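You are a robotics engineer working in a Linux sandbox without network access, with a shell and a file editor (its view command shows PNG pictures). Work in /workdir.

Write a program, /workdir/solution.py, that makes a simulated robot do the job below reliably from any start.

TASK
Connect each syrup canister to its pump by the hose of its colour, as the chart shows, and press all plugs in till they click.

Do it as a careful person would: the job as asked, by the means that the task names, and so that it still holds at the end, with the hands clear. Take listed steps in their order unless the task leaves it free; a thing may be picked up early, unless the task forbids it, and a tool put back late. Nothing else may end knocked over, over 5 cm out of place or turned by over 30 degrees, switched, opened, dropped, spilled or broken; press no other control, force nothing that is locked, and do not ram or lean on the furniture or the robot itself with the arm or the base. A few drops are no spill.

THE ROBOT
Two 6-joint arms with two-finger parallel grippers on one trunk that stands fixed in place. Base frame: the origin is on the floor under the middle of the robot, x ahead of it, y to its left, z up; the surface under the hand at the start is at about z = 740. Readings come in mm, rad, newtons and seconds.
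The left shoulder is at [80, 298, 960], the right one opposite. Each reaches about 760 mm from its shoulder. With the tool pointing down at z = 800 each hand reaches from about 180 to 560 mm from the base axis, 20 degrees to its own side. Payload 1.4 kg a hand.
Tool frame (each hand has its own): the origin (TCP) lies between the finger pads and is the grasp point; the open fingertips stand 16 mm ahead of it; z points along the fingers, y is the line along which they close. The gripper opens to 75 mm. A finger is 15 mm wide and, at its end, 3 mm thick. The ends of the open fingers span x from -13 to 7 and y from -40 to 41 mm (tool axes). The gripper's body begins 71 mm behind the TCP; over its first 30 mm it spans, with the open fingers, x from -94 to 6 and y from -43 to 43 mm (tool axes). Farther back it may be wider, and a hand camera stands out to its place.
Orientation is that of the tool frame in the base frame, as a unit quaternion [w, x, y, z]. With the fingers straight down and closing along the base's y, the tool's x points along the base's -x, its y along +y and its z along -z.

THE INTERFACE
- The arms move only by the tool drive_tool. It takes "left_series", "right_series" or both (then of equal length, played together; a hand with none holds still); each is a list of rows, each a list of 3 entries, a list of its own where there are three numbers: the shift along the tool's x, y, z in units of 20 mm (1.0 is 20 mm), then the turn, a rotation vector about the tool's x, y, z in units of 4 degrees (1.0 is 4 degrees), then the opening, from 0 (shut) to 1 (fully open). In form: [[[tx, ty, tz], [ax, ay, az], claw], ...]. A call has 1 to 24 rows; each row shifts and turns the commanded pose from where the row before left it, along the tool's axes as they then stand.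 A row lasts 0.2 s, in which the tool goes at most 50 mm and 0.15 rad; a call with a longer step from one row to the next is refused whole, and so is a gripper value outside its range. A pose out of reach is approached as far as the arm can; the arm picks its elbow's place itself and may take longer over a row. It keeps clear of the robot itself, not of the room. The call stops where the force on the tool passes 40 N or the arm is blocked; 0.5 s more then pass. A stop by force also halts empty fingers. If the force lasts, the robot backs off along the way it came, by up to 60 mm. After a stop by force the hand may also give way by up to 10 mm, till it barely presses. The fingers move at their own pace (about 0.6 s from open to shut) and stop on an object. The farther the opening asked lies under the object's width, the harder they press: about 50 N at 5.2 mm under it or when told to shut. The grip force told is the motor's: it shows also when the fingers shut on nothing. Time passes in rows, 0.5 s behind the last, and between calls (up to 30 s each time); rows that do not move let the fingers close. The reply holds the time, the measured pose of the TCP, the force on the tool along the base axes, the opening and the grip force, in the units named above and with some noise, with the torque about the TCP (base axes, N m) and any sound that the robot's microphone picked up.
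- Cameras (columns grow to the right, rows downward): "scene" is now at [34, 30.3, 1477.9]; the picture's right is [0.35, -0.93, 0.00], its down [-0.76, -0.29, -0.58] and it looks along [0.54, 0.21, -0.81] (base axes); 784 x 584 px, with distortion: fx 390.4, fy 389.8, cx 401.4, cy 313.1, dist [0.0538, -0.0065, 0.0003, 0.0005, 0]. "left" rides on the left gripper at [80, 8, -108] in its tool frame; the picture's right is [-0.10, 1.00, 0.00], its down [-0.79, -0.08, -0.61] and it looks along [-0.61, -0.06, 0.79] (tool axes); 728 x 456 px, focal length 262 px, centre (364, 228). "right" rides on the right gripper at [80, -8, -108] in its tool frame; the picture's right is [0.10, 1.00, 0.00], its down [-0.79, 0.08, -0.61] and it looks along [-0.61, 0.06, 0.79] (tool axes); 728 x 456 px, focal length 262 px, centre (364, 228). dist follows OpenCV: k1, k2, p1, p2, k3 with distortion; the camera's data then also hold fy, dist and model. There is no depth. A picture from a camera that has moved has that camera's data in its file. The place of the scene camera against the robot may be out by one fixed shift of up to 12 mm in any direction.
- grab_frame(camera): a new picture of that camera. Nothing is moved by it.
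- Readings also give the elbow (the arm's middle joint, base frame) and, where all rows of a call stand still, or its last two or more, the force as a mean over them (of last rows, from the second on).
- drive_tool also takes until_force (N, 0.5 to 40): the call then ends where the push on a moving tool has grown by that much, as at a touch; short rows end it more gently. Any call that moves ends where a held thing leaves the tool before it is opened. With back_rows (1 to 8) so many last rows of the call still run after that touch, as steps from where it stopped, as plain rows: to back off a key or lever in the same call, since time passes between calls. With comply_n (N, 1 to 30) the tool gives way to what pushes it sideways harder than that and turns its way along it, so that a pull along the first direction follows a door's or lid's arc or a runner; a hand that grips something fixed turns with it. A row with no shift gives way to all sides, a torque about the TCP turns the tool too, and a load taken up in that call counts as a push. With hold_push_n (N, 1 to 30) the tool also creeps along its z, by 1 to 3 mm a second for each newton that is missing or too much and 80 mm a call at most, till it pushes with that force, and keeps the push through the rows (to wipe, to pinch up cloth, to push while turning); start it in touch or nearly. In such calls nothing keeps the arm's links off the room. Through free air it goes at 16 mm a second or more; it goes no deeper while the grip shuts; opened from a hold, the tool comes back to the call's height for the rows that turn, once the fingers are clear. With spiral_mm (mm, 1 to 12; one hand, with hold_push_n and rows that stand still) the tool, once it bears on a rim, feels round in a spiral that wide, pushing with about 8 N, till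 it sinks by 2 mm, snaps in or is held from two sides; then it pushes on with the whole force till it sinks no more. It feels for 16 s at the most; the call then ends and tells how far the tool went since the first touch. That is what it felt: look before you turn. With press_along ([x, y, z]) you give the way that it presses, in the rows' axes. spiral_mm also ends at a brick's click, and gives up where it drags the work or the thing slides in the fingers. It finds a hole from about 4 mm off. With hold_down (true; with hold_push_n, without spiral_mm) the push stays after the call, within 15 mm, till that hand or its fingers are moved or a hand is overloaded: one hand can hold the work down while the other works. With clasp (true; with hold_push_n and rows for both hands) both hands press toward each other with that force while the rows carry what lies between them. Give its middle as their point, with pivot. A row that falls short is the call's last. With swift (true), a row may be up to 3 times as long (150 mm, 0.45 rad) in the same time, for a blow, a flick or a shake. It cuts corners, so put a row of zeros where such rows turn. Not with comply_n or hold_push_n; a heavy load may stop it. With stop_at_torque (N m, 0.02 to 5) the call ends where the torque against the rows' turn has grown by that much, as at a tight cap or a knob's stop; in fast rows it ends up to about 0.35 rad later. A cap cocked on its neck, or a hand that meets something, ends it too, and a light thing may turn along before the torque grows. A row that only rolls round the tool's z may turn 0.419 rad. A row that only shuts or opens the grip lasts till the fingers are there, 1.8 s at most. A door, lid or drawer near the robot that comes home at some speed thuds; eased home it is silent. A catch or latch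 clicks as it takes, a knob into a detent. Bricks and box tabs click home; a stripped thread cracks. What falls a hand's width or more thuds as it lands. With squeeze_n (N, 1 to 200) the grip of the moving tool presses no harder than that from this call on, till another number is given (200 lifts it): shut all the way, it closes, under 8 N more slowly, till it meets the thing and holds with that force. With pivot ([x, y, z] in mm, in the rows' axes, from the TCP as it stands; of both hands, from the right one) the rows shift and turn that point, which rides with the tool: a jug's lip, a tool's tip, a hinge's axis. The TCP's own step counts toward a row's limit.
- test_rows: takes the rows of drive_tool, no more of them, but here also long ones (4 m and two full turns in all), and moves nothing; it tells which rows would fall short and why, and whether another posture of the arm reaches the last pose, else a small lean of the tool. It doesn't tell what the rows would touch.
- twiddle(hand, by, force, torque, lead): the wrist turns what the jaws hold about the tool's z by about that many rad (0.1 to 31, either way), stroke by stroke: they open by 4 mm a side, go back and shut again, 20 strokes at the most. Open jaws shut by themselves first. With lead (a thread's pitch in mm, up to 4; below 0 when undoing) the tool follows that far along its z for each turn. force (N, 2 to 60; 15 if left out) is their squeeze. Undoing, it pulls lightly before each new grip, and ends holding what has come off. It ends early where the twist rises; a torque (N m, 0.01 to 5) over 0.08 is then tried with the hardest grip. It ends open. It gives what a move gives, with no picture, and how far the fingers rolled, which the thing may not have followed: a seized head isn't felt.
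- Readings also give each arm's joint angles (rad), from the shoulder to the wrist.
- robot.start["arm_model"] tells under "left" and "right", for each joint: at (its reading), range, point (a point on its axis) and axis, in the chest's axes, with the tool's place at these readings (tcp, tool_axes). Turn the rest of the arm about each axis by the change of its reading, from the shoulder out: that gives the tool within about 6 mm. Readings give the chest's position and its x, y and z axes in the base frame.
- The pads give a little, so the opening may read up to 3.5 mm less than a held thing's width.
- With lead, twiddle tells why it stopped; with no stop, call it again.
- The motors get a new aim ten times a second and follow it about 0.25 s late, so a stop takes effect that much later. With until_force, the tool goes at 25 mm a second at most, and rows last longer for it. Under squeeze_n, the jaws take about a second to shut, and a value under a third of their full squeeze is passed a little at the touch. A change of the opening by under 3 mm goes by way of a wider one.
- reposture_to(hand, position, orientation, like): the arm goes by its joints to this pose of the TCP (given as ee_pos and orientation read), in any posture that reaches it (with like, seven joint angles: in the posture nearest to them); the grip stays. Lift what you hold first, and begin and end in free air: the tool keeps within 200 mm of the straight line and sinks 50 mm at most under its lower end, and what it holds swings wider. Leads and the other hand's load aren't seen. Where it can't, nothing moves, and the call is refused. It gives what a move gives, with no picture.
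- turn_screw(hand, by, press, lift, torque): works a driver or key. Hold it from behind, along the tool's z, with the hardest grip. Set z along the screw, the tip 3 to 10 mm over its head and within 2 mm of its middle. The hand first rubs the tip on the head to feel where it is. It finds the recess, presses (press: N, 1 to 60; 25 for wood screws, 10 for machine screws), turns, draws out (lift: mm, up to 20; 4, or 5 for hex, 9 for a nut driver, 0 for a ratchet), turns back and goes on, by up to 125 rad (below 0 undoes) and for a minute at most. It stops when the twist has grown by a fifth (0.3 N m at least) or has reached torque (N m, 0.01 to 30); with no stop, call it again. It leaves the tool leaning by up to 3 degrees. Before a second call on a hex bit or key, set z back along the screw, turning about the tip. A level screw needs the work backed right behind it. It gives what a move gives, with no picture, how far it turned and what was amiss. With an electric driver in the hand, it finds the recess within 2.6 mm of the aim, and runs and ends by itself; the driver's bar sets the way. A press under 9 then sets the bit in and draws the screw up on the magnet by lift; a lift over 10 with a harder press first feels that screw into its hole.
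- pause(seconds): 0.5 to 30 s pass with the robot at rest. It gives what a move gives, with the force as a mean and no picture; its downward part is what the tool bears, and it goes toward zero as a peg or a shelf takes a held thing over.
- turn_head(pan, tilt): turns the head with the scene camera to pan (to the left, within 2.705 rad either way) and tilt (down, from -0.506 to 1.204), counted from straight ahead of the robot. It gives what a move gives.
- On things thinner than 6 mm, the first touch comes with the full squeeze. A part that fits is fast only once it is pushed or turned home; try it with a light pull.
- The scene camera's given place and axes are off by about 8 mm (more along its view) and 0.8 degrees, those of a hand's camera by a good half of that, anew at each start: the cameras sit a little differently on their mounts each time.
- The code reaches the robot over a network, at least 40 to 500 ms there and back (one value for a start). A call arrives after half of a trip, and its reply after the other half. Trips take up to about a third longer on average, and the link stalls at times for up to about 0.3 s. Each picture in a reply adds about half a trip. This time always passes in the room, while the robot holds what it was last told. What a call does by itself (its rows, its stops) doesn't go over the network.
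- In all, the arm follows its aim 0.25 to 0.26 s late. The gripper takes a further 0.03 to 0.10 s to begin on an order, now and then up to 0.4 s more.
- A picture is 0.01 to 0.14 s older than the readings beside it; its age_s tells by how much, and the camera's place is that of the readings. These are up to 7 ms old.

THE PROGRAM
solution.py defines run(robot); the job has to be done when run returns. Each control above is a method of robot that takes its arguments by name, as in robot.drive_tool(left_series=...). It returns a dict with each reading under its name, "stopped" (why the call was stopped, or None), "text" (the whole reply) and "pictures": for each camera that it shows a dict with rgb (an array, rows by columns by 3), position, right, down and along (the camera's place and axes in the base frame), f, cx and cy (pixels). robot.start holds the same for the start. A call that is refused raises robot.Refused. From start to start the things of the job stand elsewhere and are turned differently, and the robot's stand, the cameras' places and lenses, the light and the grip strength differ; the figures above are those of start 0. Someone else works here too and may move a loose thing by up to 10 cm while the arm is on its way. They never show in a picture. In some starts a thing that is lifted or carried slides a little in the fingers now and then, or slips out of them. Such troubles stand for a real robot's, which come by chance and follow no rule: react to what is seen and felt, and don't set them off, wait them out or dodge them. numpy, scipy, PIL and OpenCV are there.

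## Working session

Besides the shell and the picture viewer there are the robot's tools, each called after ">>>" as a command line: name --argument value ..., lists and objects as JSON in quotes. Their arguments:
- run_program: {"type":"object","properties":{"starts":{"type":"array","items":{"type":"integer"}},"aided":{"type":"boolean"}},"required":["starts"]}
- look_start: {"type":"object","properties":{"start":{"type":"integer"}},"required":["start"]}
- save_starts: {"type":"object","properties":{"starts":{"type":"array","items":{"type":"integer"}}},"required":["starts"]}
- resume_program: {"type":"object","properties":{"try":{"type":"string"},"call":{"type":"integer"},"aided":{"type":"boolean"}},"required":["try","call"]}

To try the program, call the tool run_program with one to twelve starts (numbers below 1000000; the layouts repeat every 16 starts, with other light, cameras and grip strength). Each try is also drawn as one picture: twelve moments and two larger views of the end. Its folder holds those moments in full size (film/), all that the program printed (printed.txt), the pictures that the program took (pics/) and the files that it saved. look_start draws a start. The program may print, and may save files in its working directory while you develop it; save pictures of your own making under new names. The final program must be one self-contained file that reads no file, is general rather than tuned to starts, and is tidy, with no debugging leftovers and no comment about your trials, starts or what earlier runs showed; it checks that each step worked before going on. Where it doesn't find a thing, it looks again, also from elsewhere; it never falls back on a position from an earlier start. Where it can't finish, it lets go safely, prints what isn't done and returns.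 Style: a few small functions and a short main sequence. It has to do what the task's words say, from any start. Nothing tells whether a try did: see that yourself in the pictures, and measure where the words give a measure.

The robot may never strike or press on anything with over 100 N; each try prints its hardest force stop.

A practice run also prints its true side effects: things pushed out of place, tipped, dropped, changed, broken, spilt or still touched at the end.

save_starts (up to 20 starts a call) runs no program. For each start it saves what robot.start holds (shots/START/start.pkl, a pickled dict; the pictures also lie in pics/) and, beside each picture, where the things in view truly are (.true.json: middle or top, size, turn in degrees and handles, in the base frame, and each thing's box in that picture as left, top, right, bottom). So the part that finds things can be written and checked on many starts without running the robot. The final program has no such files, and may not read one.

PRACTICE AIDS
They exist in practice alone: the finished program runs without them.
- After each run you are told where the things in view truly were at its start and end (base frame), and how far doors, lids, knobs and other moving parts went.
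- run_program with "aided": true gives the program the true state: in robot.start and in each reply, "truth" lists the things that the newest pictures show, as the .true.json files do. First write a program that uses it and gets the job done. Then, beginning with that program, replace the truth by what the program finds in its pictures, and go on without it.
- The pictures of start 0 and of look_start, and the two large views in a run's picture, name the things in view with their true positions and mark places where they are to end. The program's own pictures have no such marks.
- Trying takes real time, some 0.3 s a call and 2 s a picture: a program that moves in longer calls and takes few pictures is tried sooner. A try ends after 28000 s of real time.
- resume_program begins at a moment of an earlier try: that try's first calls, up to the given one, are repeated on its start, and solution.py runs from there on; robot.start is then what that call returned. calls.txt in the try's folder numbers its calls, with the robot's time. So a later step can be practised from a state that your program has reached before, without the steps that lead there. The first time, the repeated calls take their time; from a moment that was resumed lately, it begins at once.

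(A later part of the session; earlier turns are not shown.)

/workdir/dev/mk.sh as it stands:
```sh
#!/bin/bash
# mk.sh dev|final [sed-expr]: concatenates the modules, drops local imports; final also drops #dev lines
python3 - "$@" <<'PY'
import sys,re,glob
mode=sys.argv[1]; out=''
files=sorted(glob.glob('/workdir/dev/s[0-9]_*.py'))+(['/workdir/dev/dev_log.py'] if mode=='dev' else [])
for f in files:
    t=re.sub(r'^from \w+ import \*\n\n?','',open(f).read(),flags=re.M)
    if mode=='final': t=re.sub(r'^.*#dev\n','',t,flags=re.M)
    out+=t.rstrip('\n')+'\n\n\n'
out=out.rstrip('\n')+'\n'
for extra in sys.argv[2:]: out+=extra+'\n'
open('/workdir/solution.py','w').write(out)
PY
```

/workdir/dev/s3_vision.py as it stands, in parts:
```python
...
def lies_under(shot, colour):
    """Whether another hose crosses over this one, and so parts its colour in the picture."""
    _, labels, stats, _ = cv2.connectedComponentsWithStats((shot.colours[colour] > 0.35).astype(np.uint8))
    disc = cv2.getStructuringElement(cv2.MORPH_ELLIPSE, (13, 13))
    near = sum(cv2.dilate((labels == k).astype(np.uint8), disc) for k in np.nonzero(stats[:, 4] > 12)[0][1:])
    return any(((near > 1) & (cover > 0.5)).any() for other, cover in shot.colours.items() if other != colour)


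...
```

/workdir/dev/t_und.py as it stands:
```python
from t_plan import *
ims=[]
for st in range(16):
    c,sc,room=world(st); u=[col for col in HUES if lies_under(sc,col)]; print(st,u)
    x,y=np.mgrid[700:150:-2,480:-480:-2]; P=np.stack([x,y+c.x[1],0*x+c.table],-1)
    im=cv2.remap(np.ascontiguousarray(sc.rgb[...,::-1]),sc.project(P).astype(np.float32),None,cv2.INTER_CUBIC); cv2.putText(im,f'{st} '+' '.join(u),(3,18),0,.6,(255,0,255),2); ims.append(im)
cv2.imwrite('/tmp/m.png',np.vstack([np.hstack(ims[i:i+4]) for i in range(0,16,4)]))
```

View /tmp/m.png

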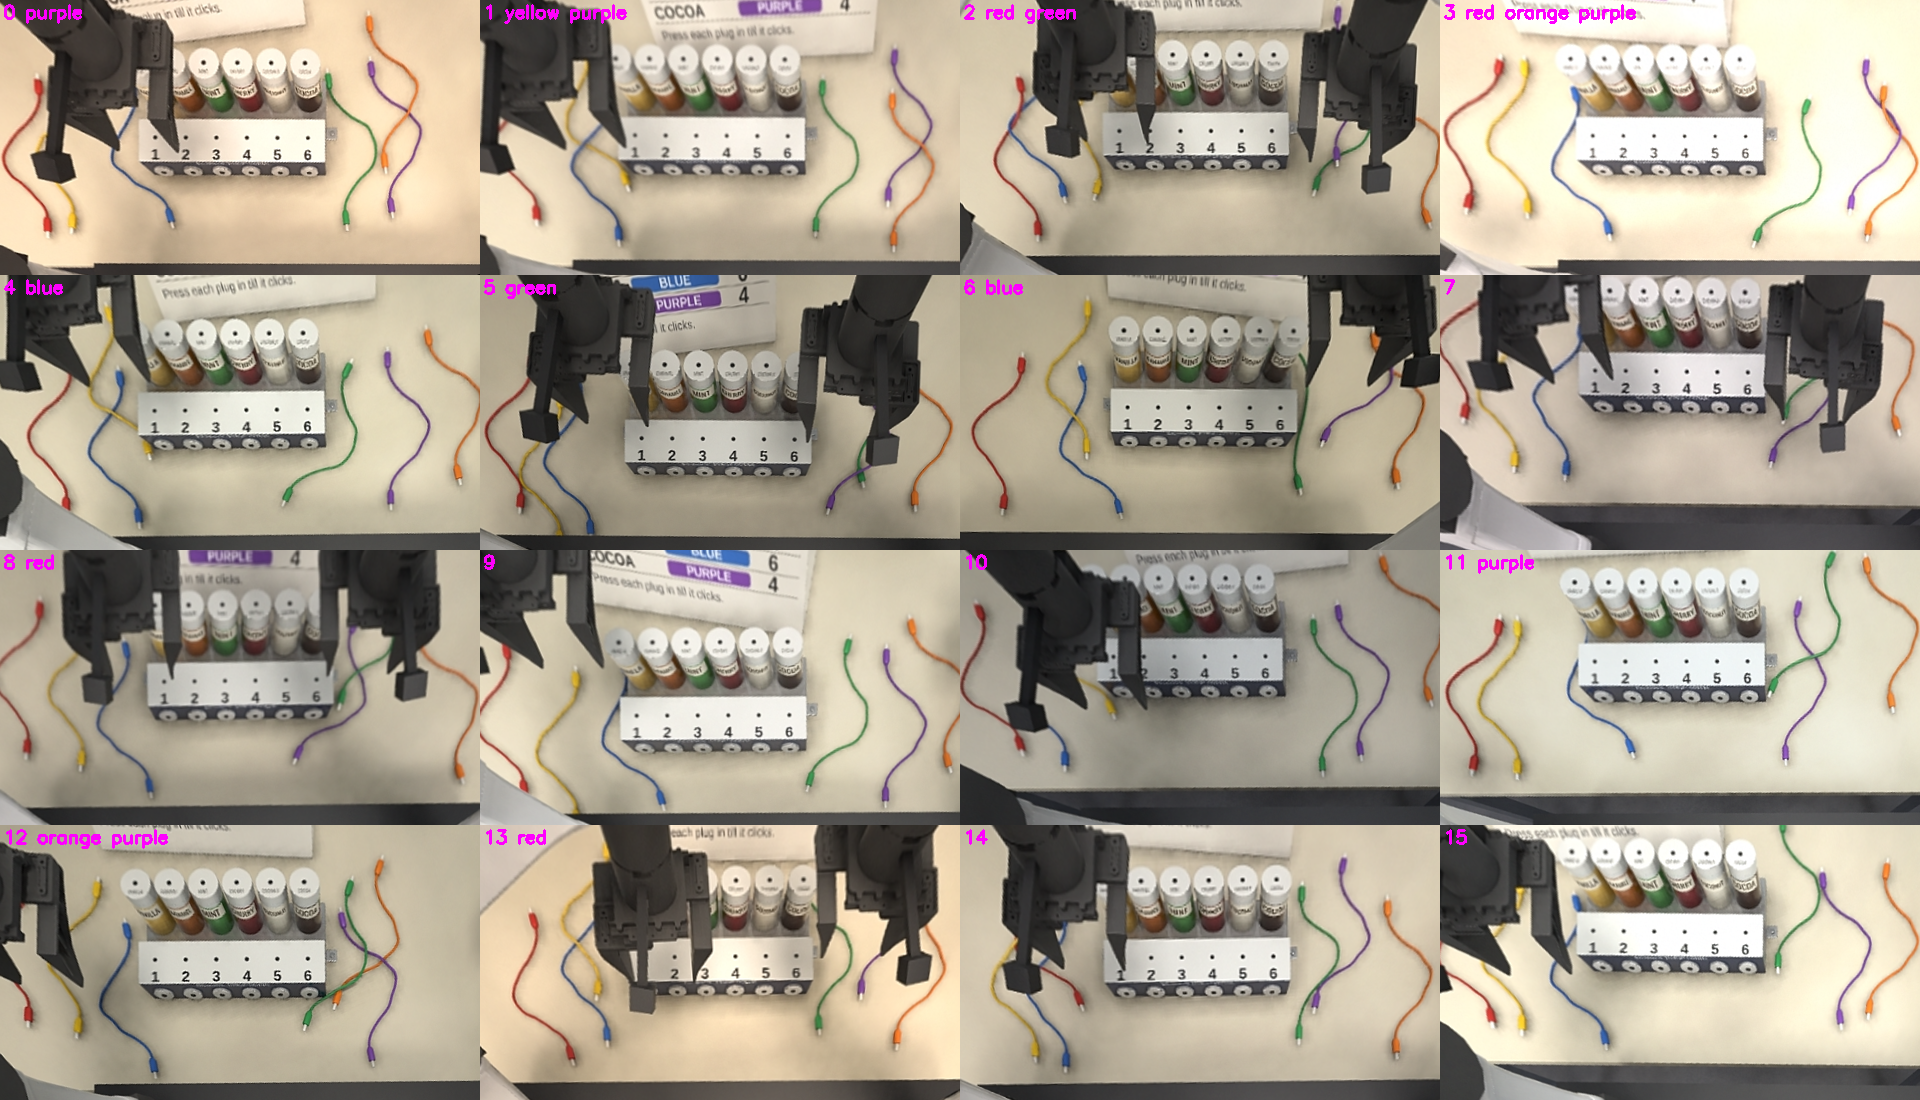

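```bash
cd /workdir/dev; sed -i 's/stats\[:, 4\] > 12)\[0\]\[1:\]/stats[:, 4] > 35)[0][1:]/' s3_vision.py; python3 t_und.py | tr '\n' ' '; (python3 t_job.py 5 3 > /tmp/a.txt &  python3 t_job.py 8 7 > /tmp/b.txt; wait); cat /tmp/a.txt /tmp/b.txt
```

```text
0 ['purple'] 1 ['yellow', 'purple'] 2 ['red', 'green'] 3 ['red', 'orange', 'purple'] 4 ['blue'] 5 ['green'] 6 ['blue'] 7 [] 8 [] 9 [] 10 [] 11 ['purple'] 12 ['orange', 'purple'] 13 ['red'] 14 [] 15 [] 5 left 120 35 0.6s 0 False 0.14s
5 right 120 56 0.6s 0 False 0.11s
   green Plan(direct right a65 cost 2.3 g 0.1 open 22 roll 0 s 0.1 goal [343. -19.] dir 30) [13, 6, 26] (24, 1034) [(2.0, -116, -188), (2.4, -131, -168)] 1.4s B right True 0.2 17
   red Plan(direct left a55 cost 0.5 g 0.3 open 22 roll 0 s 0.1 goal [345. 149.] dir 30) [12, 7, 21] (24, 1034) [(1.1, -113, 190), (1.1, -128, 171)] 1.6s B left True 1.3 16
   orange Plan(direct right a55 cost 0.6 g 0.3 open 22 roll 0 s 0.2 goal [345. 205.] dir 30) [17, 7, 37] (30, 1034) [(2.2, -128, 171), (2.3, -113, 190)] 1.5s B left True 0.4 15
   blue Plan(direct left a55 cost 0.6 g 0.3 open 22 roll -0 s 0.3 goal [343. -75.] dir 30) [9, 5, 33] (27, 1034) [(2.8, -143, 151), (3.5, -128, 171)] 1.9s B left True 0.9 17
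   yellow Plan(direct left a55 cost 0.6 g 0.4 open 22 roll 0 s 0.1 goal [344.  93.] dir 30) [7, 4, 26] (23, 1034) [(0.4, -113, 190), (0.4, -128, 171)] 1.8s B left True 0.6 13
   purple Plan(direct right a55 cost 0.5 g 0.3 open 22 roll 0 s 0.2 goal [344.  37.] dir -30) [13, 5, 29] (21, 1034) [(0.4, -116, -188), (0.4, -131, -168)] 1.6s B right True 0.6 13
3 left 120 36 0.5s 0 False 0.11s
3 right 120 63 0.8s 0 False 0.08s
   green Plan(direct right a55 cost 0.7 g 0.7 open 26 roll -0 s 0.0 goal [394. 194.] dir -0) [21, 7, 23] (19, 1033) [(2.3, -160, -129), (2.8, -145, -149)] 1.6s B left True 0.6 16
   red Plan(direct left a55 cost 1.0 g 1.0 open 26 roll 0 s 0.0 goal [394. 362.] dir -15) [11, 11, 16] (28, 1033) [(3.1, -160, -129), (3.8, -159, 130)] 1.4s B left True 1.4 15
   orange Plan(direct left a55 cost 1.6 g 1.6 open 26 roll 13 s 0.0 goal [395. 418.] dir -0) [33, 10, 17] (31, 1034) [(1.4, -160, -129), (2.0, -145, -149)] 2.2s B left True 0.5 16
   blue Plan(direct left a55 cost 3.1 g 3.1 open 30 roll 13 s 0.0 goal [393. 138.] dir -0) [9, 10, 24] (25, 1034) [(1.4, -159, 130), (2.0, -144, 150)] 1.9s B left True 0.5 15
   yellow Plan(direct left a60 cost 0.9 g 0.2 open 22 roll -0 s 0.2 goal [394. 306.] dir 30) [12, 5, 19] (24, 1033) [(0.4, -159, 130), (0.6, -144, 150)] 1.5s B left True 0.4 14
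   purple Plan(direct right a55 cost 0.6 g 0.4 open 22 roll 0 s 0.2 goal [394. 250.] dir 15) [21, 14, 39] (24, 1033) [(1.2, -115, -189), (1.8, -130, -169)] 1.7s B right True 0.4 13
8 left 120 41 0.5s 0 False 0.13s
8 right 120 50 0.4s 0 False 0.09s
   green Plan(direct right a55 cost 4.2 g 4.2 open 34 roll -13 s 0.0 goal [407. -73.] dir 1) [13, 9, 20] (21, 1033) [(0.0, -112, -191), (0.0, -127, -171)] 1.4s B right True 0.0 17
   red Plan(direct left a55 cost 0.4 g 0.4 open 22 roll 0 s 0.0 goal [404.  95.] dir 1) [14, 13, 19] (25, 1032) [(1.1, -117, 188), (1.1, -132, 168)] 1.7s B left True 1.1 16
   orange Plan(direct right a55 cost 0.4 g 0.4 open 22 roll 0 s 0.0 goal [404. 151.] dir 1) [9, 6, 36] (33, 1032) [(1.7, -158, -132), (2.2, -117, 188)] 1.8s B left True 0.8 16
   blue Plan(direct left a55 cost 0.8 g 0.8 open 26 roll 0 s 0.0 goal [ 408. -129.] dir 1) [19, 11, 36] (26, 1032) [(1.6, -161, 127), (2.2, -147, 147)] 1.5s B left True 0.7 14
   yellow Plan(direct left a55 cost 0.4 g 0.4 open 22 roll 0 s 0.0 goal [405.  39.] dir 1) [16, 7, 20] (24, 1032) [(0.4, -117, 188), (0.4, -132, 168)] 1.4s B left True 0.4 13
   purple Plan(STAGE right a-90 cost 5.7 g 0.3 open 22 roll 0 s 0.0 goal [ 250. -291.] dir -89) [20, 11, 12] (31, 989) [(0.0, -3, 229), (2.0, -2, 159)] 1.2s 
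7 left 120 44 0.3s 0 False 0.08s
7 right 120 62 0.5s 0 False 0.10s
   green Plan(direct right a55 cost 2.5 g 2.5 open 30 roll -13 s 0.0 goal [467. 142.] dir -1) [19, 11, 22] (22, 1034) [(1.6, -161, -128), (1.8, -146, -148)] 1.3s B left True 0.0 16
   red Plan(direct left a65 cost 4.2 g 2.2 open 30 roll -13 s 0.0 goal [469. 310.] dir -1) [10, 10, 20] (26, 1034) [(1.1, -128, 171), (1.5, -112, 191)] 1.6s B left True 1.1 16
   orange Plan(STAGE right a90 cost 5.4 g 0.0 open 22 roll 0 s 0.0 goal [305. -72.] dir -136) [15, 9, 19] (25, 1030) [(0.0, 164, 160), (2.0, 114, 111)] 1.1s 
   blue Plan(direct left a60 cost 0.9 g 0.4 open 26 roll -0 s 0.0 goal [467.  86.] dir -1) [14, 12, 19] (27, 1033) [(1.4, -158, 131), (2.0, -143, 151)] 2.0s B left True 0.2 14
   yellow Plan(direct left a60 cost 1.0 g 0.5 open 26 roll -0 s 0.0 goal [469. 254.] dir -1) [13, 11, 19] (23, 1033) [(0.4, -112, 191), (0.4, -128, 171)] 1.5s B left True 0.4 13
   purple Plan(direct right a60 cost 1.4 g 0.8 open 26 roll 0 s 0.1 goal [468. 198.] dir 14) [21, 10, 37] (20, 1033) [(1.2, -117, -188), (1.8, -131, -168)] 1.6s B right True 0.4 13
```

```bash
cd /workdir; dev/mk.sh dev; python3 -c "import solution"
```

```text
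(no output)
```

>>> run_program --starts '[8,3,5,12,7,10]' --aided true

```text
start 8: the program ran to its end; ended at 781 s after 435 calls; force stops 0; side effects: none; picture: runs/014_start8/film.png
truly, at the start (base frame, mm): yellow hose middle [425.0, 362.0, 743.0]; yellow hose plug middle [280.0, 338.0, 746.0], turned -96.0 degrees; yellow hose plug middle [563.0, 308.0, 746.0], turned -96.0 degrees; orange hose middle [393.0, -410.0, 743.0]; orange hose plug middle [245.0, -412.0, 746.0], turned -74.0 degrees; orange hose plug middle [519.0, -334.0, 746.0], turned -74.0 degrees; green hose middle [525.0, -246.0, 745.0]; green hose plug middle [395.0, -179.0, 747.0], turned -101.0 degrees; green hose plug middle [671.0, -233.0, 746.0], turned -101.0 degrees; red hose middle [450.0, 472.0, 743.0]; red hose plug middle [304.0, 447.0, 746.0], turned -96.0 degrees; red hose plug middle [588.0, 419.0, 746.0], turned -96.0 degrees; blue hose middle [358.0, 263.0, 743.0]; blue hose plug middle [224.0, 202.0, 746.0], turned -81.0 degrees; blue hose plug middle [505.0, 248.0, 746.0], turned -81.0 degrees; purple hose middle [401.0, -185.0, 743.0]
truly, at the end (base frame, mm): yellow hose middle [418.0, 120.0, 901.0]; yellow hose plug middle [405.0, 48.0, 808.0], turned -69.0 degrees; yellow hose plug middle [495.0, 160.0, 873.0], turned 74.0 degrees; orange hose middle [477.0, 104.0, 882.0]; orange hose plug middle [405.0, 160.0, 808.0], turned -67.0 degrees; orange hose plug middle [494.0, 105.0, 873.0], turned -8.0 degrees; green hose middle [468.0, 5.0, 884.0]; green hose plug middle [405.0, -64.0, 808.0], turned -85.0 degrees; green hose plug middle [495.0, 48.0, 873.0], turned 64.0 degrees; red hose middle [492.0, 79.0, 883.0]; red hose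 plug middle [405.0, 104.0, 809.0], turned -72.0 degrees; red hose plug middle [495.0, -8.0, 875.0], turned -144.0 degrees; blue hose middle [491.0, -96.0, 878.0]; blue hose plug middle [405.0, -120.0, 808.0], turned -69.0 degrees; blue hose plug middle [495.0, -64.0, 873.0], turned 162.0 degrees; purple hose middle [459.0, -103.0, 836.0]
        !! drive_tool None ['heard: snap']
  745 c409 p404 press 11 [ 2.6  -1.47 11.47] [-4.2, -1.0, 11.9] True
  747 c411 p404 SEATED purple 3
  754 c414 p414 survey {1: 'red', 9: 'red', 5: 'blue', 10: 'blue', 0: 'orange', 7: 'orange', 2: 'yellow', 6: 'yellow', 4: 'green', 8: 'green', 3: 'purple'}
  754 c414 p414 candidate purple Plug([ 506.4 -246.   742.7] yaw -149 dip 0 q 0.78) Plan(STAGE right a120 cost 8.9 g 0.0 open 22 roll 0 s 0.0 goal [ 274. -156.] dir -90) 0.0
  754 c414 p414 CHOSEN purple 11 Plan(STAGE right a120 cost 8.9 g 0.0 open 22 roll 0 s 0.0 goal [ 274. -156.] dir -90)
  760 c416 p416 side view Plug([ 498.8 -245.3  754.3] yaw -103 dip 53 q 0.94) Plug([ 499.2 -242.9  753.4] yaw -104 dip 49 q 0.90)
  760 c416 p416 revised Plan(direct right a55 cost 0.6 g 0.2 open 22 roll 9 s 0.4 goal [ 499. -117.] dir 45)
  763 c418 p418 top view Plug([ 499.3 -241.4  752.7] yaw -104 dip 45 q 0.92)
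  763 c418 p418 revised Plan(direct right a55 cost 0.9 g 0.4 open 22 roll 9 s 0.4 goal [ 499. -117.] dir 45)
  769 c424 p418 down [ 2.12  0.09 -1.04]
  770 c425 p418 shut 0.1 [ 2.37  0.96 -1.78]
the right hand does not hold a plug: its opening is 0.1 mm
  778 c429 p429 survey {1: 'red', 9: 'red', 5: 'blue', 10: 'blue', 0: 'orange', 7: 'orange', 2: 'yellow', 6: 'yellow', 4: 'green', 8: 'green', 3: 'purple'}
no loose plug is seen within reach
  778 c430 p430 survey {1: 'red', 9: 'red', 5: 'blue', 10: 'blue', 0: 'orange', 7: 'orange', 2: 'yellow', 6: 'yellow', 4: 'green', 8: 'green', 3: 'purple'}
no loose plug is seen within reach
  778 c431 p431 survey {1: 'red', 9: 'red', 5: 'blue', 10: 'blue', 0: 'orange', 7: 'orange', 2: 'yellow', 6: 'yellow', 4: 'green', 8: 'green', 3: 'purple'}
no loose plug is seen within reach
  778 c432 p432 survey {1: 'red', 9: 'red', 5: 'blue', 10: 'blue', 0: 'orange', 7: 'orange', 2: 'yellow', 6: 'yellow', 4: 'green', 8: 'green', 3: 'purple'}
no loose plug is seen within reach
  778 c433 p433 survey {1: 'red', 9: 'red', 5: 'blue', 10: 'blue', 0: 'orange', 7: 'orange', 2: 'yellow', 6: 'yellow', 4: 'green', 8: 'green', 3: 'purple'}
no loose plug is seen within reach
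  778 c434 p434 survey {1: 'red', 9: 'red', 5: 'blue', 10: 'blue', 0: 'orange', 7: 'orange', 2: 'yellow', 6: 'yellow', 4: 'green', 8: 'green', 3: 'purple'}
no loose plug is seen within reach
  778 c435 p435 survey {1: 'red', 9: 'red', 5: 'blue', 10: 'blue', 0: 'orange', 7: 'orange', 2: 'yellow', 6: 'yellow', 4: 'green', 8: 'green', 3: 'purple'}
no loose plug is seen within reach

start 3: the program ran to its end; ended at 673 s after 369 calls; force stops 0; side effects: none; picture: runs/014_start3/film.png
truly, at the start (base frame, mm): yellow hose middle [431.0, 612.0, 743.0]; yellow hose plug middle [291.0, 569.0, 746.0], turned -88.0 degrees; yellow hose plug middle [575.0, 578.0, 746.0], turned -88.0 degrees; orange hose middle [384.0, -161.0, 744.0]; orange hose plug middle [248.0, -105.0, 746.0], turned -97.0 degrees; orange hose plug middle [528.0, -136.0, 748.0], turned -94.0 degrees; green hose middle [355.0, 29.0, 743.0]; green hose plug middle [235.0, 116.0, 746.0], turned -110.0 degrees; green hose plug middle [502.0, 16.0, 746.0], turned -110.0 degrees; red hose middle [447.0, 695.0, 743.0]; red hose plug middle [299.0, 686.0, 746.0], turned -102.0 degrees; red hose plug middle [578.0, 628.0, 746.0], turned -102.0 degrees; blue hose middle [377.0, 481.0, 743.0]; blue hose plug middle [248.0, 409.0, 746.0], turned -76.0 degrees; blue hose plug middle [525.0, 478.0, 746.0], turned -76.0 degrees; purple hose middle [437.0, -127.0, 745.0]
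truly, at the end (base frame, mm): yellow hose middle [491.0, 348.0, 885.0]; yellow hose plug middle [405.0, 298.0, 808.0], turned -82.0 degrees; yellow hose plug middle [495.0, 410.0, 873.0], turned -159.0 degrees; orange hose middle [419.0, 350.0, 856.0]; orange hose plug middle [344.0, 274.0, 780.0], turned -23.0 degrees; orange hose plug middle [405.0, 410.0, 808.0], turned 112.0 degrees; green hose middle [513.0, 199.0, 875.0]; green hose plug middle [495.0, 297.0, 873.0], turned 27.0 degrees; red hose middle [451.0, 268.0, 868.0]; red hose plug middle [405.0, 354.0, 808.0], turned -83.0 degrees; red hose plug middle [495.0, 242.0, 873.0], turned 123.0 degrees; blue hose middle [462.0, 199.0, 875.0]; blue hose plug middle [405.0, 130.0, 808.0], turned -67.0 degrees; blue hose plug middle [495.0, 186.0, 873.0], turned -129.0 degrees; purple hose middle [481.0, 184.0, 901.0]; purple hose plug middle [405.0, 243.0, 808.0], turned -52.0 degrees
 'stops so far: 1']
  656 c359 p352 press 9 [ 1.17 -0.9  13.42] [-6.8, -1.1, 11.9] True
          !! drive_tool None ['stops so far: 1']
          !! drive_tool None ['stops so far: 1']
  659 c361 p352 SEATED orange 0
          !! drive_tool None ['stops so far: 1']
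          !! drive_tool None ['stops so far: 1']
          truth scene [([344.0, 274.0, 780.0], -23.0, 49), ([405.0, 410.0, 808.0], 112.0, 1)]
  665 c364 p364 survey {8: 'green', 1: 'red', 2: 'yellow', 6: 'yellow', 5: 'blue', 10: 'blue', 3: 'purple', 11: 'purple', 9: 'red', 0: 'orange'}
  665 c364 p364 candidate orange Plug([338.2 280.3 777.4] yaw -125 dip 2 q 0.77) None 0.0
no loose plug is seen within reach
          truth scene [([344.0, 274.0, 780.0], -23.0, 49), ([405.0, 410.0, 808.0], 112.0, 1)]
  665 c365 p365 survey {8: 'green', 1: 'red', 2: 'yellow', 6: 'yellow', 5: 'blue', 10: 'blue', 3: 'purple', 11: 'purple', 9: 'red', 0: 'orange'}
  665 c365 p365 candidate orange Plug([338.8 280.8 776.2] yaw -125 dip 2 q 0.77) None 0.0
no loose plug is seen within reach
          truth scene [([344.0, 274.0, 780.0], -23.0, 49), ([405.0, 410.0, 808.0], 112.0, 1)]
  665 c366 p366 survey {8: 'green', 1: 'red', 2: 'yellow', 6: 'yellow', 5: 'blue', 10: 'blue', 3: 'purple', 11: 'purple', 9: 'red', 0: 'orange'}
  665 c366 p366 candidate orange Plug([338.8 280.8 776.2] yaw -125 dip 2 q 0.76) None 0.0
no loose plug is seen within reach
          truth scene [([344.0, 274.0, 780.0], -23.0, 49), ([405.0, 410.0, 808.0], 112.0, 1)]
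  665 c367 p367 survey {8: 'green', 1: 'red', 2: 'yellow', 6: 'yellow', 5: 'blue', 10: 'blue', 3: 'purple', 11: 'purple', 9: 'red', 0: 'orange'}
  665 c367 p367 candidate orange Plug([338.8 280.8 776.2] yaw -125 dip 2 q 0.76) None 0.0
no loose plug is seen within reach
          truth scene [([344.0, 274.0, 780.0], -23.0, 49), ([405.0, 410.0, 808.0], 112.0, 1)]
  665 c368 p368 survey {8: 'green', 1: 'red', 2: 'yellow', 6: 'yellow', 5: 'blue', 10: 'blue', 3: 'purple', 11: 'purple', 9: 'red', 0: 'orange'}
  665 c368 p368 candidate orange Plug([338.9 280.8 776.2] yaw -125 dip 2 q 0.77) None 0.0
no loose plug is seen within reach
          truth scene [([344.0, 274.0, 780.0], -23.0, 49), ([405.0, 410.0, 808.0], 112.0, 1)]
  665 c369 p369 survey {8: 'green', 1: 'red', 2: 'yellow', 6: 'yellow', 5: 'blue', 10: 'blue', 3: 'purple', 11: 'purple', 9: 'red', 0: 'orange'}
  665 c369 p369 candidate orange Plug([338.8 280.8 776.2] yaw -125 dip 2 q 0.76) None 0.0
no loose plug is seen within reach

start 5: the program ran to its end; ended at 921 s after 504 calls; force stops 0; side effects: none; picture: runs/014_start5/film.png
truly, at the start (base frame, mm): yellow hose middle [318.0, 426.0, 743.0]; yellow hose plug middle [176.0, 386.0, 746.0], turned -90.0 degrees; yellow hose plug middle [462.0, 389.0, 746.0], turned -90.0 degrees; orange hose middle [405.0, -350.0, 743.0]; orange hose plug middle [261.0, -316.0, 746.0], turned -88.0 degrees; orange hose plug middle [545.0, -305.0, 746.0], turned -88.0 degrees; green hose middle [454.0, -214.0, 743.0]; green hose plug middle [306.0, -211.0, 746.0], turned -76.0 degrees; green hose plug middle [582.0, -141.0, 746.0], turned -76.0 degrees; red hose middle [395.0, 495.0, 743.0]; red hose plug middle [250.0, 465.0, 746.0],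 turned -93.0 degrees; red hose plug middle [535.0, 447.0, 746.0], turned -93.0 degrees; blue hose middle [336.0, 377.0, 743.0]; blue hose plug middle [198.0, 325.0, 746.0], turned -85.0 degrees; blue hose plug middle [482.0, 352.0, 746.0], turned -85.0 degrees; purple hose middle [379.0, -224.0, 750.0]
truly, at the end (base frame, mm): yellow hose middle [389.0, 179.0, 850.0]; yellow hose plug middle [359.0, 278.0, 761.0], turned -134.0 degrees; yellow hose plug middle [355.0, 98.0, 808.0], turned 142.0 degrees; orange hose middle [444.0, 190.0, 888.0]; orange hose plug middle [355.0, 210.0, 808.0], turned -37.0 degrees; orange hose plug middle [445.0, 154.0, 873.0], turned -5.0 degrees; green hose middle [438.0, -96.0, 791.0]; green hose plug middle [521.0, -221.0, 749.0], turned 179.0 degrees; green hose plug middle [355.0, -14.0, 808.0], turned -16.0 degrees; red hose middle [407.0, 79.0, 885.0]; red hose plug middle [355.0, 154.0, 808.0], turned -38.0 degrees; red hose plug middle [445.0, 42.0, 873.0], turned -174.0 degrees; blue hose middle [404.0, -18.0, 875.0]; blue hose plug middle [355.0, -70.0, 808.0], turned -38.0 degrees; blue hose plug middle [445.0, -14.0, 873.0], turned 108.0 degrees; purple hose middle [396.0, 13.0, 873.0]
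-0.86  7.54] [-15.3, 2.5, 20.9] False
  898 c493 p478 press 9 [3.7  0.73 7.41] [-2.1, -0.3, 12.3] False
  899 c494 p478 press 11 [3.85 0.72 7.72] [-4.1, 1.7, 12.0] False
  900 c495 p478 press 13 [4.03 0.3  8.74] [-6.2, 2.5, 13.4] False
          !! drive_tool None ['heard: snap']
  901 c496 p478 press 16 [ 4.09 -0.04 12.11] [-8.5, 2.0, 16.2] True
  903 c498 p478 SEATED blue 10
          truth scene [([355.0, -70.0, 808.0], -38.0, 0), ([445.0, -14.0, 873.0], 108.0, 2)]
  910 c501 p501 survey {5: 'blue', 0: 'orange', 7: 'orange', 2: 'yellow', 4: 'green', 1: 'red', 9: 'red', 3: 'purple', 10: 'blue'}
  910 c501 p501 candidate yellow Plug([355.9 280.4 746.1] yaw 133 dip 0 q 0.69) None 0.0
  910 c501 p501 candidate yellow Plug([425.6 253.6 746.1] yaw -10 dip -0 q 0.47) None 5.1
  910 c501 p501 candidate green Plug([ 505.7 -224.3  746.2] yaw -103 dip 1 q 0.86) None 0.0
no loose plug is seen within reach
          truth scene [([355.0, -70.0, 808.0], -38.0, 0), ([445.0, -14.0, 873.0], 108.0, 2)]
  910 c502 p502 survey {5: 'blue', 0: 'orange', 7: 'orange', 2: 'yellow', 4: 'green', 1: 'red', 9: 'red', 3: 'purple', 10: 'blue'}
  910 c502 p502 candidate yellow Plug([355.7 280.6 746.1] yaw 133 dip 0 q 0.69) None 0.0
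  910 c502 p502 candidate yellow Plug([425.6 253.8 746.1] yaw -10 dip -0 q 0.45) None 5.0
  910 c502 p502 candidate green Plug([ 505.8 -224.3  746.2] yaw -103 dip 1 q 0.88) None 0.0
no loose plug is seen within reach
          truth scene [([355.0, -70.0, 808.0], -38.0, 0), ([445.0, -14.0, 873.0], 108.0, 2)]
  910 c503 p503 survey {5: 'blue', 0: 'orange', 7: 'orange', 2: 'yellow', 4: 'green', 1: 'red', 9: 'red', 3: 'purple', 10: 'blue'}
  910 c503 p503 candidate yellow Plug([355.7 280.7 746.1] yaw 133 dip 0 q 0.70) None 0.0
  910 c503 p503 candidate yellow Plug([425.6 253.8 746.1] yaw -10 dip -0 q 0.47) None 5.0
  910 c503 p503 candidate green Plug([ 505.8 -224.3  746.2] yaw -103 dip 1 q 0.88) None 0.0
no loose plug is seen within reach
          truth scene [([355.0, -70.0, 808.0], -38.0, 0), ([445.0, -14.0, 873.0], 108.0, 2)]
  910 c504 p504 survey {5: 'blue', 0: 'orange', 7: 'orange', 2: 'yellow', 4: 'green', 1: 'red', 9: 'red', 3: 'purple', 10: 'blue'}
  910 c504 p504 candidate yellow Plug([355.7 280.6 746.1] yaw 133 dip 0 q 0.70) None 0.0
  910 c504 p504 candidate yellow Plug([425.6 253.8 746.1] yaw -10 dip -0 q 0.46) None 5.0
  910 c504 p504 candidate green Plug([ 505.8 -224.3  746.2] yaw -103 dip 1 q 0.86) None 0.0
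no loose plug is seen within reach

start 12: the program ran to its end; ended at 733 s after 419 calls; force stops 0; side effects: none; picture: runs/014_start12/film.png
truly, at the start (base frame, mm): yellow hose middle [447.0, 559.0, 743.0]; yellow hose plug middle [301.0, 540.0, 746.0], turned -98.0 degrees; yellow hose plug middle [583.0, 501.0, 746.0], turned -98.0 degrees; orange hose middle [476.0, -54.0, 743.0]; orange hose plug middle [353.0, 28.0, 746.0], turned -108.0 degrees; orange hose plug middle [624.0, -61.0, 746.0], turned -108.0 degrees; green hose middle [433.0, 6.0, 749.0]; green hose plug middle [312.0, 87.0, 746.0], turned -108.0 degrees; green hose plug middle [582.0, -1.0, 746.0], turned -108.0 degrees; red hose middle [467.0, 676.0, 743.0]; red hose plug middle [324.0, 637.0, 746.0], turned -90.0 degrees; red hose plug middle [609.0, 636.0, 746.0], turned -90.0 degrees; blue hose middle [353.0, 455.0, 743.0]; blue hose plug middle [220.0, 390.0, 746.0], turned -79.0 degrees; blue hose plug middle [500.0, 443.0, 746.0], turned -79.0 degrees; purple hose middle [386.0, -51.0, 745.0]
truly, at the end (base frame, mm): yellow hose middle [482.0, 318.0, 874.0]; yellow hose plug middle [405.0, 248.0, 808.0], turned -52.0 degrees; yellow hose plug middle [495.0, 360.0, 873.0], turned -167.0 degrees; orange hose middle [466.0, 294.0, 880.0]; orange hose plug middle [405.0, 360.0, 808.0], turned -69.0 degrees; orange hose plug middle [495.0, 304.0, 873.0], turned -24.0 degrees; green hose middle [469.0, 189.0, 891.0]; green hose plug middle [405.0, 136.0, 808.0], turned -63.0 degrees; green hose plug middle [495.0, 248.0, 873.0], turned 81.0 degrees; red hose middle [483.0, 249.0, 882.0]; red hose plug middle [405.0, 304.0, 808.0], turned -87.0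 degrees; red hose plug middle [495.0, 192.0, 873.0], turned 144.0 degrees; blue hose middle [492.0, 115.0, 886.0]; blue hose plug middle [405.0, 80.0, 808.0], turned -64.0 degrees; blue hose plug middle [495.0, 136.0, 874.0], turned -143.0 degrees; purple hose middle [449.0, 113.0, 878.0]
([279.0, 158.0, 757.0], 92.0, 41)]
  681 c389 p389 hover [14  0] [ 0.43 -0.02  0.35] 0.25
  684 c391 p389 probe [1. 0.] [ 0.92  2.57 -7.46]
  686 c392 p389 press 5 [ 2.36 -0.89  6.67] [-1.5, -1.2, 6.3] False
          !! drive_tool None ['heard: snap']
  687 c393 p389 press 9 [ 2.71 -1.03 12.15] [-4.3, 0.6, 15.4] True
  690 c395 p389 SEATED orange 0
          truth scene [([405.0, 360.0, 808.0], -69.0, 2), ([280.0, 130.0, 758.0], 69.0, 33)]
  695 c398 p398 survey {5: 'blue', 10: 'blue', 2: 'yellow', 6: 'yellow', 3: 'purple', 11: 'purple', 1: 'red', 9: 'red', 4: 'green', 8: 'green', 0: 'orange'}
  695 c398 p398 candidate orange Plug([287.9 127.2 742.8] yaw -143 dip 1 q 0.84) Plan(direct left a60 cost 7.8 g 6.2 open 34 roll 25 s 1.1 goal [504. 293.] dir -32) 0.0
  695 c398 p398 candidate orange Plug([354.5 195.6 787.1] yaw -139 dip 1 q 0.52) Plan(direct left a65 cost 6.8 g 3.8 open 34 roll 50 s 1.0 goal [504. 293.] dir -32) 0.0
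  695 c398 p398 candidate orange Plug([363.2 187.5 742.7] yaw 43 dip -0 q 0.47) None 0.0
  695 c398 p398 CHOSEN orange 7 Plan(direct left a60 cost 7.8 g 6.2 open 34 roll 25 s 1.1 goal [504. 293.] dir -32)
          truth left [([405.0, 360.0, 808.0], -69.0, 2), ([280.0, 130.0, 758.0], 69.0, 33)]
  701 c400 p400 side view Plug([286.8 123.5 751.3] yaw -160 dip 39 q 0.88) Plug([285.5 125.4 754.4] yaw -137 dip 54 q 0.86)
  701 c400 p400 revised Plan(direct left a60 cost 1.7 g 0.2 open 22 roll -8 s 1.1 goal [504. 293.] dir -32)
          truth left [([405.0, 360.0, 808.0], -69.0, 2), ([280.0, 130.0, 758.0], 69.0, 33)]
  705 c402 p402 top view Plug([282.6 126.9 755.2] yaw -134 dip 56 q 0.84)
  705 c402 p402 revised Plan(direct left a60 cost 1.8 g 0.2 open 22 roll -7 s 1.1 goal [504. 293.] dir -32)
  708 c405 p402 down [ 0.33 -0.95 -1.71]
  709 c406 p402 shut 12.6 [ 0.17 -1.02 -1.99]
          truth left [([405.0, 360.0, 808.0], -69.0, 1), ([495.0, 300.0, 921.0], -24.0, 0)]
  718 c410 p410 hover [7] [-0.08 -0.25  0.25] -0.5
  720 c412 p410 probe [1. 0.] [  4.02   1.51 -11.16]
  723 c413 p410 press 5 [ 0.83 -1.01  6.98] [-1.2, 0.1, 6.5] False
          !! drive_tool None ['heard: snap']
  724 c414 p410 press 9 [ 1.93 -0.31 12.23] [-4.2, 1.4, 12.9] True
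  726 c416 p410 SEATED orange 7
          truth scene [([405.0, 360.0, 808.0], -69.0, 1), ([495.0, 304.0, 873.0], -24.0, 1)]
  733 c419 p419 survey {5: 'blue', 10: 'blue', 2: 'yellow', 6: 'yellow', 3: 'purple', 11: 'purple', 1: 'red', 9: 'red', 4: 'green', 8: 'green', 0: 'orange', 7: 'orange'}

start 7: the program ran to its end; ended at 921 s after 514 calls; force stops 0; side effects: none; picture: runs/014_start7/film.png
truly, at the start (base frame, mm): yellow hose middle [450.0, 579.0, 743.0]; yellow hose plug middle [306.0, 545.0, 746.0], turned -92.0 degrees; yellow hose plug middle [591.0, 535.0, 746.0], turned -92.0 degrees; orange hose middle [535.0, -207.0, 743.0]; orange hose plug middle [387.0, -213.0, 746.0], turned -72.0 degrees; orange hose plug middle [659.0, -127.0, 746.0], turned -72.0 degrees; green hose middle [538.0, -60.0, 745.0]; green hose plug middle [408.0, 10.0, 747.0], turned -103.0 degrees; green hose plug middle [685.0, -55.0, 746.0], turned -103.0 degrees; red hose middle [548.0, 659.0, 743.0]; red hose plug middle [401.0, 644.0, 746.0], turned -100.0 degrees; red hose plug middle [682.0, 597.0, 746.0], turned -100.0 degrees; blue hose middle [436.0, 468.0, 743.0]; blue hose plug middle [290.0, 443.0, 746.0], turned -96.0 degrees; purple hose middle [451.0, -35.0, 743.0]; purple hose plug middle [321.0, 34.0, 746.0], turned -103.0 degrees
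truly, at the end (base frame, mm): yellow hose middle [527.0, 310.0, 886.0]; yellow hose plug middle [455.0, 248.0, 808.0], turned -67.0 degrees; yellow hose plug middle [545.0, 360.0, 873.0], turned 157.0 degrees; orange hose middle [549.0, 328.0, 846.0]; orange hose plug middle [455.0, 360.0, 808.0], turned -68.0 degrees; orange hose plug middle [617.0, 386.0, 759.0], turned -6.0 degrees; green hose middle [539.0, 187.0, 881.0]; green hose plug middle [455.0, 136.0, 808.0], turned -81.0 degrees; green hose plug middle [545.0, 248.0, 873.0], turned 46.0 degrees; red hose middle [528.0, 259.0, 896.0]; red hose plug middle [455.0, 304.0, 808.0], turned -77.0 degrees; red hose plug middle [545.0, 192.0, 873.0], turned -171.0 degrees; blue hose middle [513.0, 148.0, 875.0]; blue hose plug middle [455.0, 80.0, 808.0], turned -68.0 degrees; blue hose plug middle [545.0, 136.0, 873.0], turned -112.0 degrees; purple hose middle [520.0, 127.0, 873.0]
, 8.1] False
  878 c488 p456 probe [ 2.79 -0.89] [  2.49  -2.15 -10.64]
  880 c489 p456 press 5 [ 4.05 -2.24  1.83] [-2.5, 1.1, 7.4] False
  884 c491 p456 probe [-0.94 -1.44] [-1.12 -1.45 -9.56]
  886 c492 p456 press 5 [ 1.29 -1.88  1.4 ] [-1.2, 0.3, 7.2] False
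  889 c494 p456 probe [-0.41  3.68] [ -1.21   2.65 -10.95]
  892 c495 p456 press 5 [1.5  2.64 1.45] [-4.3, -0.1, 6.6] False
  895 c497 p456 probe [3.59 0.9 ] [  3.3    0.49 -10.26]
  898 c498 p456 press 5 [ 5.11 -0.33  1.42] [-1.4, 0.8, 7.3] False
  901 c500 p456 probe [-2.68  0.6 ] [-3.17  0.32 -9.73]
  903 c501 p456 press 5 [-0.7   0.84  1.43] [-2.6, -0.1, 7.9] False
  906 c503 p456 probe [-1.86 -3.2 ] [-1.84 -3.26 -9.69]
  909 c504 p456 press 5 [-0.04 -3.27  1.29] [-0.6, 0.5, 8.6] False
the pin does not find the socket
          truth scene [([455.0, 360.0, 808.0], -68.0, 1), ([617.0, 386.0, 759.0], -6.0, 25)]
  917 c509 p509 survey {4: 'green', 8: 'green', 5: 'blue', 10: 'blue', 2: 'yellow', 6: 'yellow', 1: 'red', 9: 'red', 3: 'purple', 11: 'purple', 0: 'orange'}
no loose plug is seen within reach
          truth scene [([455.0, 360.0, 808.0], -68.0, 1), ([617.0, 386.0, 759.0], -6.0, 25)]
  917 c510 p510 survey {4: 'green', 8: 'green', 5: 'blue', 10: 'blue', 2: 'yellow', 6: 'yellow', 1: 'red', 9: 'red', 3: 'purple', 11: 'purple', 0: 'orange'}
no loose plug is seen within reach
          truth scene [([455.0, 360.0, 808.0], -68.0, 1), ([617.0, 386.0, 759.0], -6.0, 25)]
  917 c511 p511 survey {4: 'green', 8: 'green', 5: 'blue', 10: 'blue', 2: 'yellow', 6: 'yellow', 1: 'red', 9: 'red', 3: 'purple', 11: 'purple', 0: 'orange'}
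no loose plug is seen within reach
          truth scene [([455.0, 360.0, 808.0], -68.0, 1), ([617.0, 386.0, 759.0], -6.0, 25)]
  917 c512 p512 survey {4: 'green', 8: 'green', 5: 'blue', 10: 'blue', 2: 'yellow', 6: 'yellow', 1: 'red', 9: 'red', 3: 'purple', 11: 'purple', 0: 'orange'}
no loose plug is seen within reach
          truth scene [([455.0, 360.0, 808.0], -68.0, 1), ([617.0, 386.0, 759.0], -6.0, 25)]
  917 c513 p513 survey {4: 'green', 8: 'green', 5: 'blue', 10: 'blue', 2: 'yellow', 6: 'yellow', 1: 'red', 9: 'red', 3: 'purple', 11: 'purple', 0: 'orange'}
no loose plug is seen within reach
          truth scene [([455.0, 360.0, 808.0], -68.0, 1), ([617.0, 386.0, 759.0], -6.0, 25)]
  917 c514 p514 survey {4: 'green', 8: 'green', 5: 'blue', 10: 'blue', 2: 'yellow', 6: 'yellow', 1: 'red', 9: 'red', 3: 'purple', 11: 'purple', 0: 'orange'}
no loose plug is seen within reach

start 10: the program ran to its end; ended at 912 s after 492 calls; force stops 0; side effects: none; picture: runs/014_start10/film.png
truly, at the start (base frame, mm): yellow hose middle [502.0, 533.0, 743.0]; yellow hose plug middle [384.0, 444.0, 746.0], turned -70.0 degrees; orange hose middle [556.0, -179.0, 743.0]; orange hose plug middle [408.0, -186.0, 746.0], turned -72.0 degrees; orange hose plug middle [678.0, -96.0, 746.0], turned -72.0 degrees; green hose middle [413.0, -4.0, 743.0]; green hose plug middle [268.0, 26.0, 746.0], turned -87.0 degrees; green hose plug middle [553.0, 43.0, 746.0], turned -87.0 degrees; red hose middle [437.0, 703.0, 743.0]; red hose plug middle [312.0, 624.0, 746.0], turned -73.0 degrees; red hose plug middle [584.0, 707.0, 746.0], turned -73.0 degrees; blue hose middle [418.0, 571.0, 745.0]; blue hose plug middle [280.0, 536.0, 746.0], turned -89.0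 degrees; purple hose middle [446.0, -67.0, 743.0]; purple hose plug middle [299.0, -49.0, 746.0], turned -82.0 degrees; purple hose plug middle [581.0, -7.0, 746.0], turned -82.0 degrees
truly, at the end (base frame, mm): yellow hose middle [532.0, 364.0, 887.0]; yellow hose plug middle [455.0, 298.0, 808.0], turned -70.0 degrees; yellow hose plug middle [545.0, 410.0, 873.0], turned 67.0 degrees; orange hose middle [521.0, 350.0, 876.0]; orange hose plug middle [455.0, 410.0, 808.0], turned -58.0 degrees; orange hose plug middle [546.0, 354.0, 873.0], turned 23.0 degrees; green hose middle [537.0, 239.0, 878.0]; green hose plug middle [455.0, 186.0, 808.0], turned -66.0 degrees; green hose plug middle [545.0, 298.0, 873.0], turned 62.0 degrees; red hose middle [552.0, 352.0, 828.0]; red hose plug middle [455.0, 354.0, 808.0], turned -75.0 degrees; blue hose middle [523.0, 190.0, 878.0]; blue hose plug middle [455.0, 130.0, 808.0], turned -67.0 degrees; blue hose plug middle [546.0, 186.0, 873.0], turned -138.0 degrees; purple hose middle [514.0, 167.0, 877.0]; purple hose plug middle [455.0, 242.0, 808.0], turned -56.0 degrees
 g 2.1 open 22 roll 25 s 0.0 goal [306. 452.] dir 91) 0.0
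  868 c464 p464 candidate yellow Plug([390.2 183.2 792.4] yaw 27 dip -1 q 0.56) Plan(direct left a55 cost 0.9 g 0.5 open 26 roll -13 s 0.4 goal [532. 416.] dir -44) 0.0
  868 c464 p464 CHOSEN yellow 6 Plan(direct left a60 cost 4.6 g 3.7 open 34 roll 50 s 0.4 goal [532. 416.] dir -44)
          truth left [([455.0, 297.0, 808.0], -70.0, 3), ([373.0, 163.0, 755.0], 127.0, 49)]
  875 c466 p466 side view Plug([363.2 169.5 748.5] yaw -129 dip 33 q 0.87) Plug([362.7 168.3 749.4] yaw -127 dip 36 q 0.83)
  875 c466 p466 revised Plan(direct left a60 cost 2.0 g 1.1 open 26 roll 38 s 0.4 goal [532. 416.] dir -44)
          truth left [([455.0, 297.0, 808.0], -70.0, 2), ([373.0, 162.0, 755.0], 126.0, 49)]
  878 c468 p468 top view Plug([361.3 166.6 751.2] yaw -130 dip 44 q 0.89)
  878 c468 p468 revised Plan(direct left a60 cost 1.6 g 0.7 open 22 roll 34 s 0.4 goal [532. 416.] dir -44)
  885 c474 p468 down [ 0.57  0.01 -0.17]
  886 c475 p468 shut 11.9 [ 3.07 -2.11  3.38]
          truth left [([455.0, 298.0, 808.0], -70.0, 1), ([547.0, 405.0, 915.0], 66.0, 6)]
  892 c478 p478 hover [6] [-0.2  -0.02 -0.34] 2.0
  894 c480 p478 probe [1. 0.] [ 3.37  1.12 -8.24]
  897 c481 p478 press 5 [ 0.59 -0.24  6.85] [-1.7, -1.8, 5.8] False
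  898 c482 p478 press 9 [ 0.29 -0.92  8.85] [-2.1, 1.2, 9.8] False
  899 c483 p478 press 11 [ 1.17 -0.38  9.93] [-5.0, 1.5, 11.6] False
  900 c484 p478 press 13 [ 1.55 -0.06 10.5 ] [-6.0, 1.5, 13.6] False
          !! drive_tool None ['heard: snap']
  901 c485 p478 press 16 [ 2.02  0.61 13.88] [-6.5, 5.7, 16.4] True
  903 c487 p478 SEATED yellow 6
          truth scene [([455.0, 298.0, 808.0], -70.0, 1), ([545.0, 410.0, 873.0], 67.0, 2)]
  910 c490 p490 survey {4: 'green', 8: 'green', 1: 'red', 3: 'purple', 11: 'purple', 5: 'blue', 10: 'blue', 2: 'yellow', 0: 'orange', 7: 'orange', 6: 'yellow'}
no loose plug is seen within reach
          truth scene [([455.0, 298.0, 808.0], -70.0, 1), ([545.0, 410.0, 873.0], 67.0, 2)]
  910 c491 p491 survey {4: 'green', 8: 'green', 1: 'red', 3: 'purple', 11: 'purple', 5: 'blue', 10: 'blue', 2: 'yellow', 0: 'orange', 7: 'orange', 6: 'yellow'}
no loose plug is seen within reach
          truth scene [([455.0, 298.0, 808.0], -70.0, 1), ([545.0, 410.0, 873.0], 67.0, 2)]
  910 c492 p492 survey {4: 'green', 8: 'green', 1: 'red', 3: 'purple', 11: 'purple', 5: 'blue', 10: 'blue', 2: 'yellow', 0: 'orange', 7: 'orange', 6: 'yellow'}
no loose plug is seen within reach
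```

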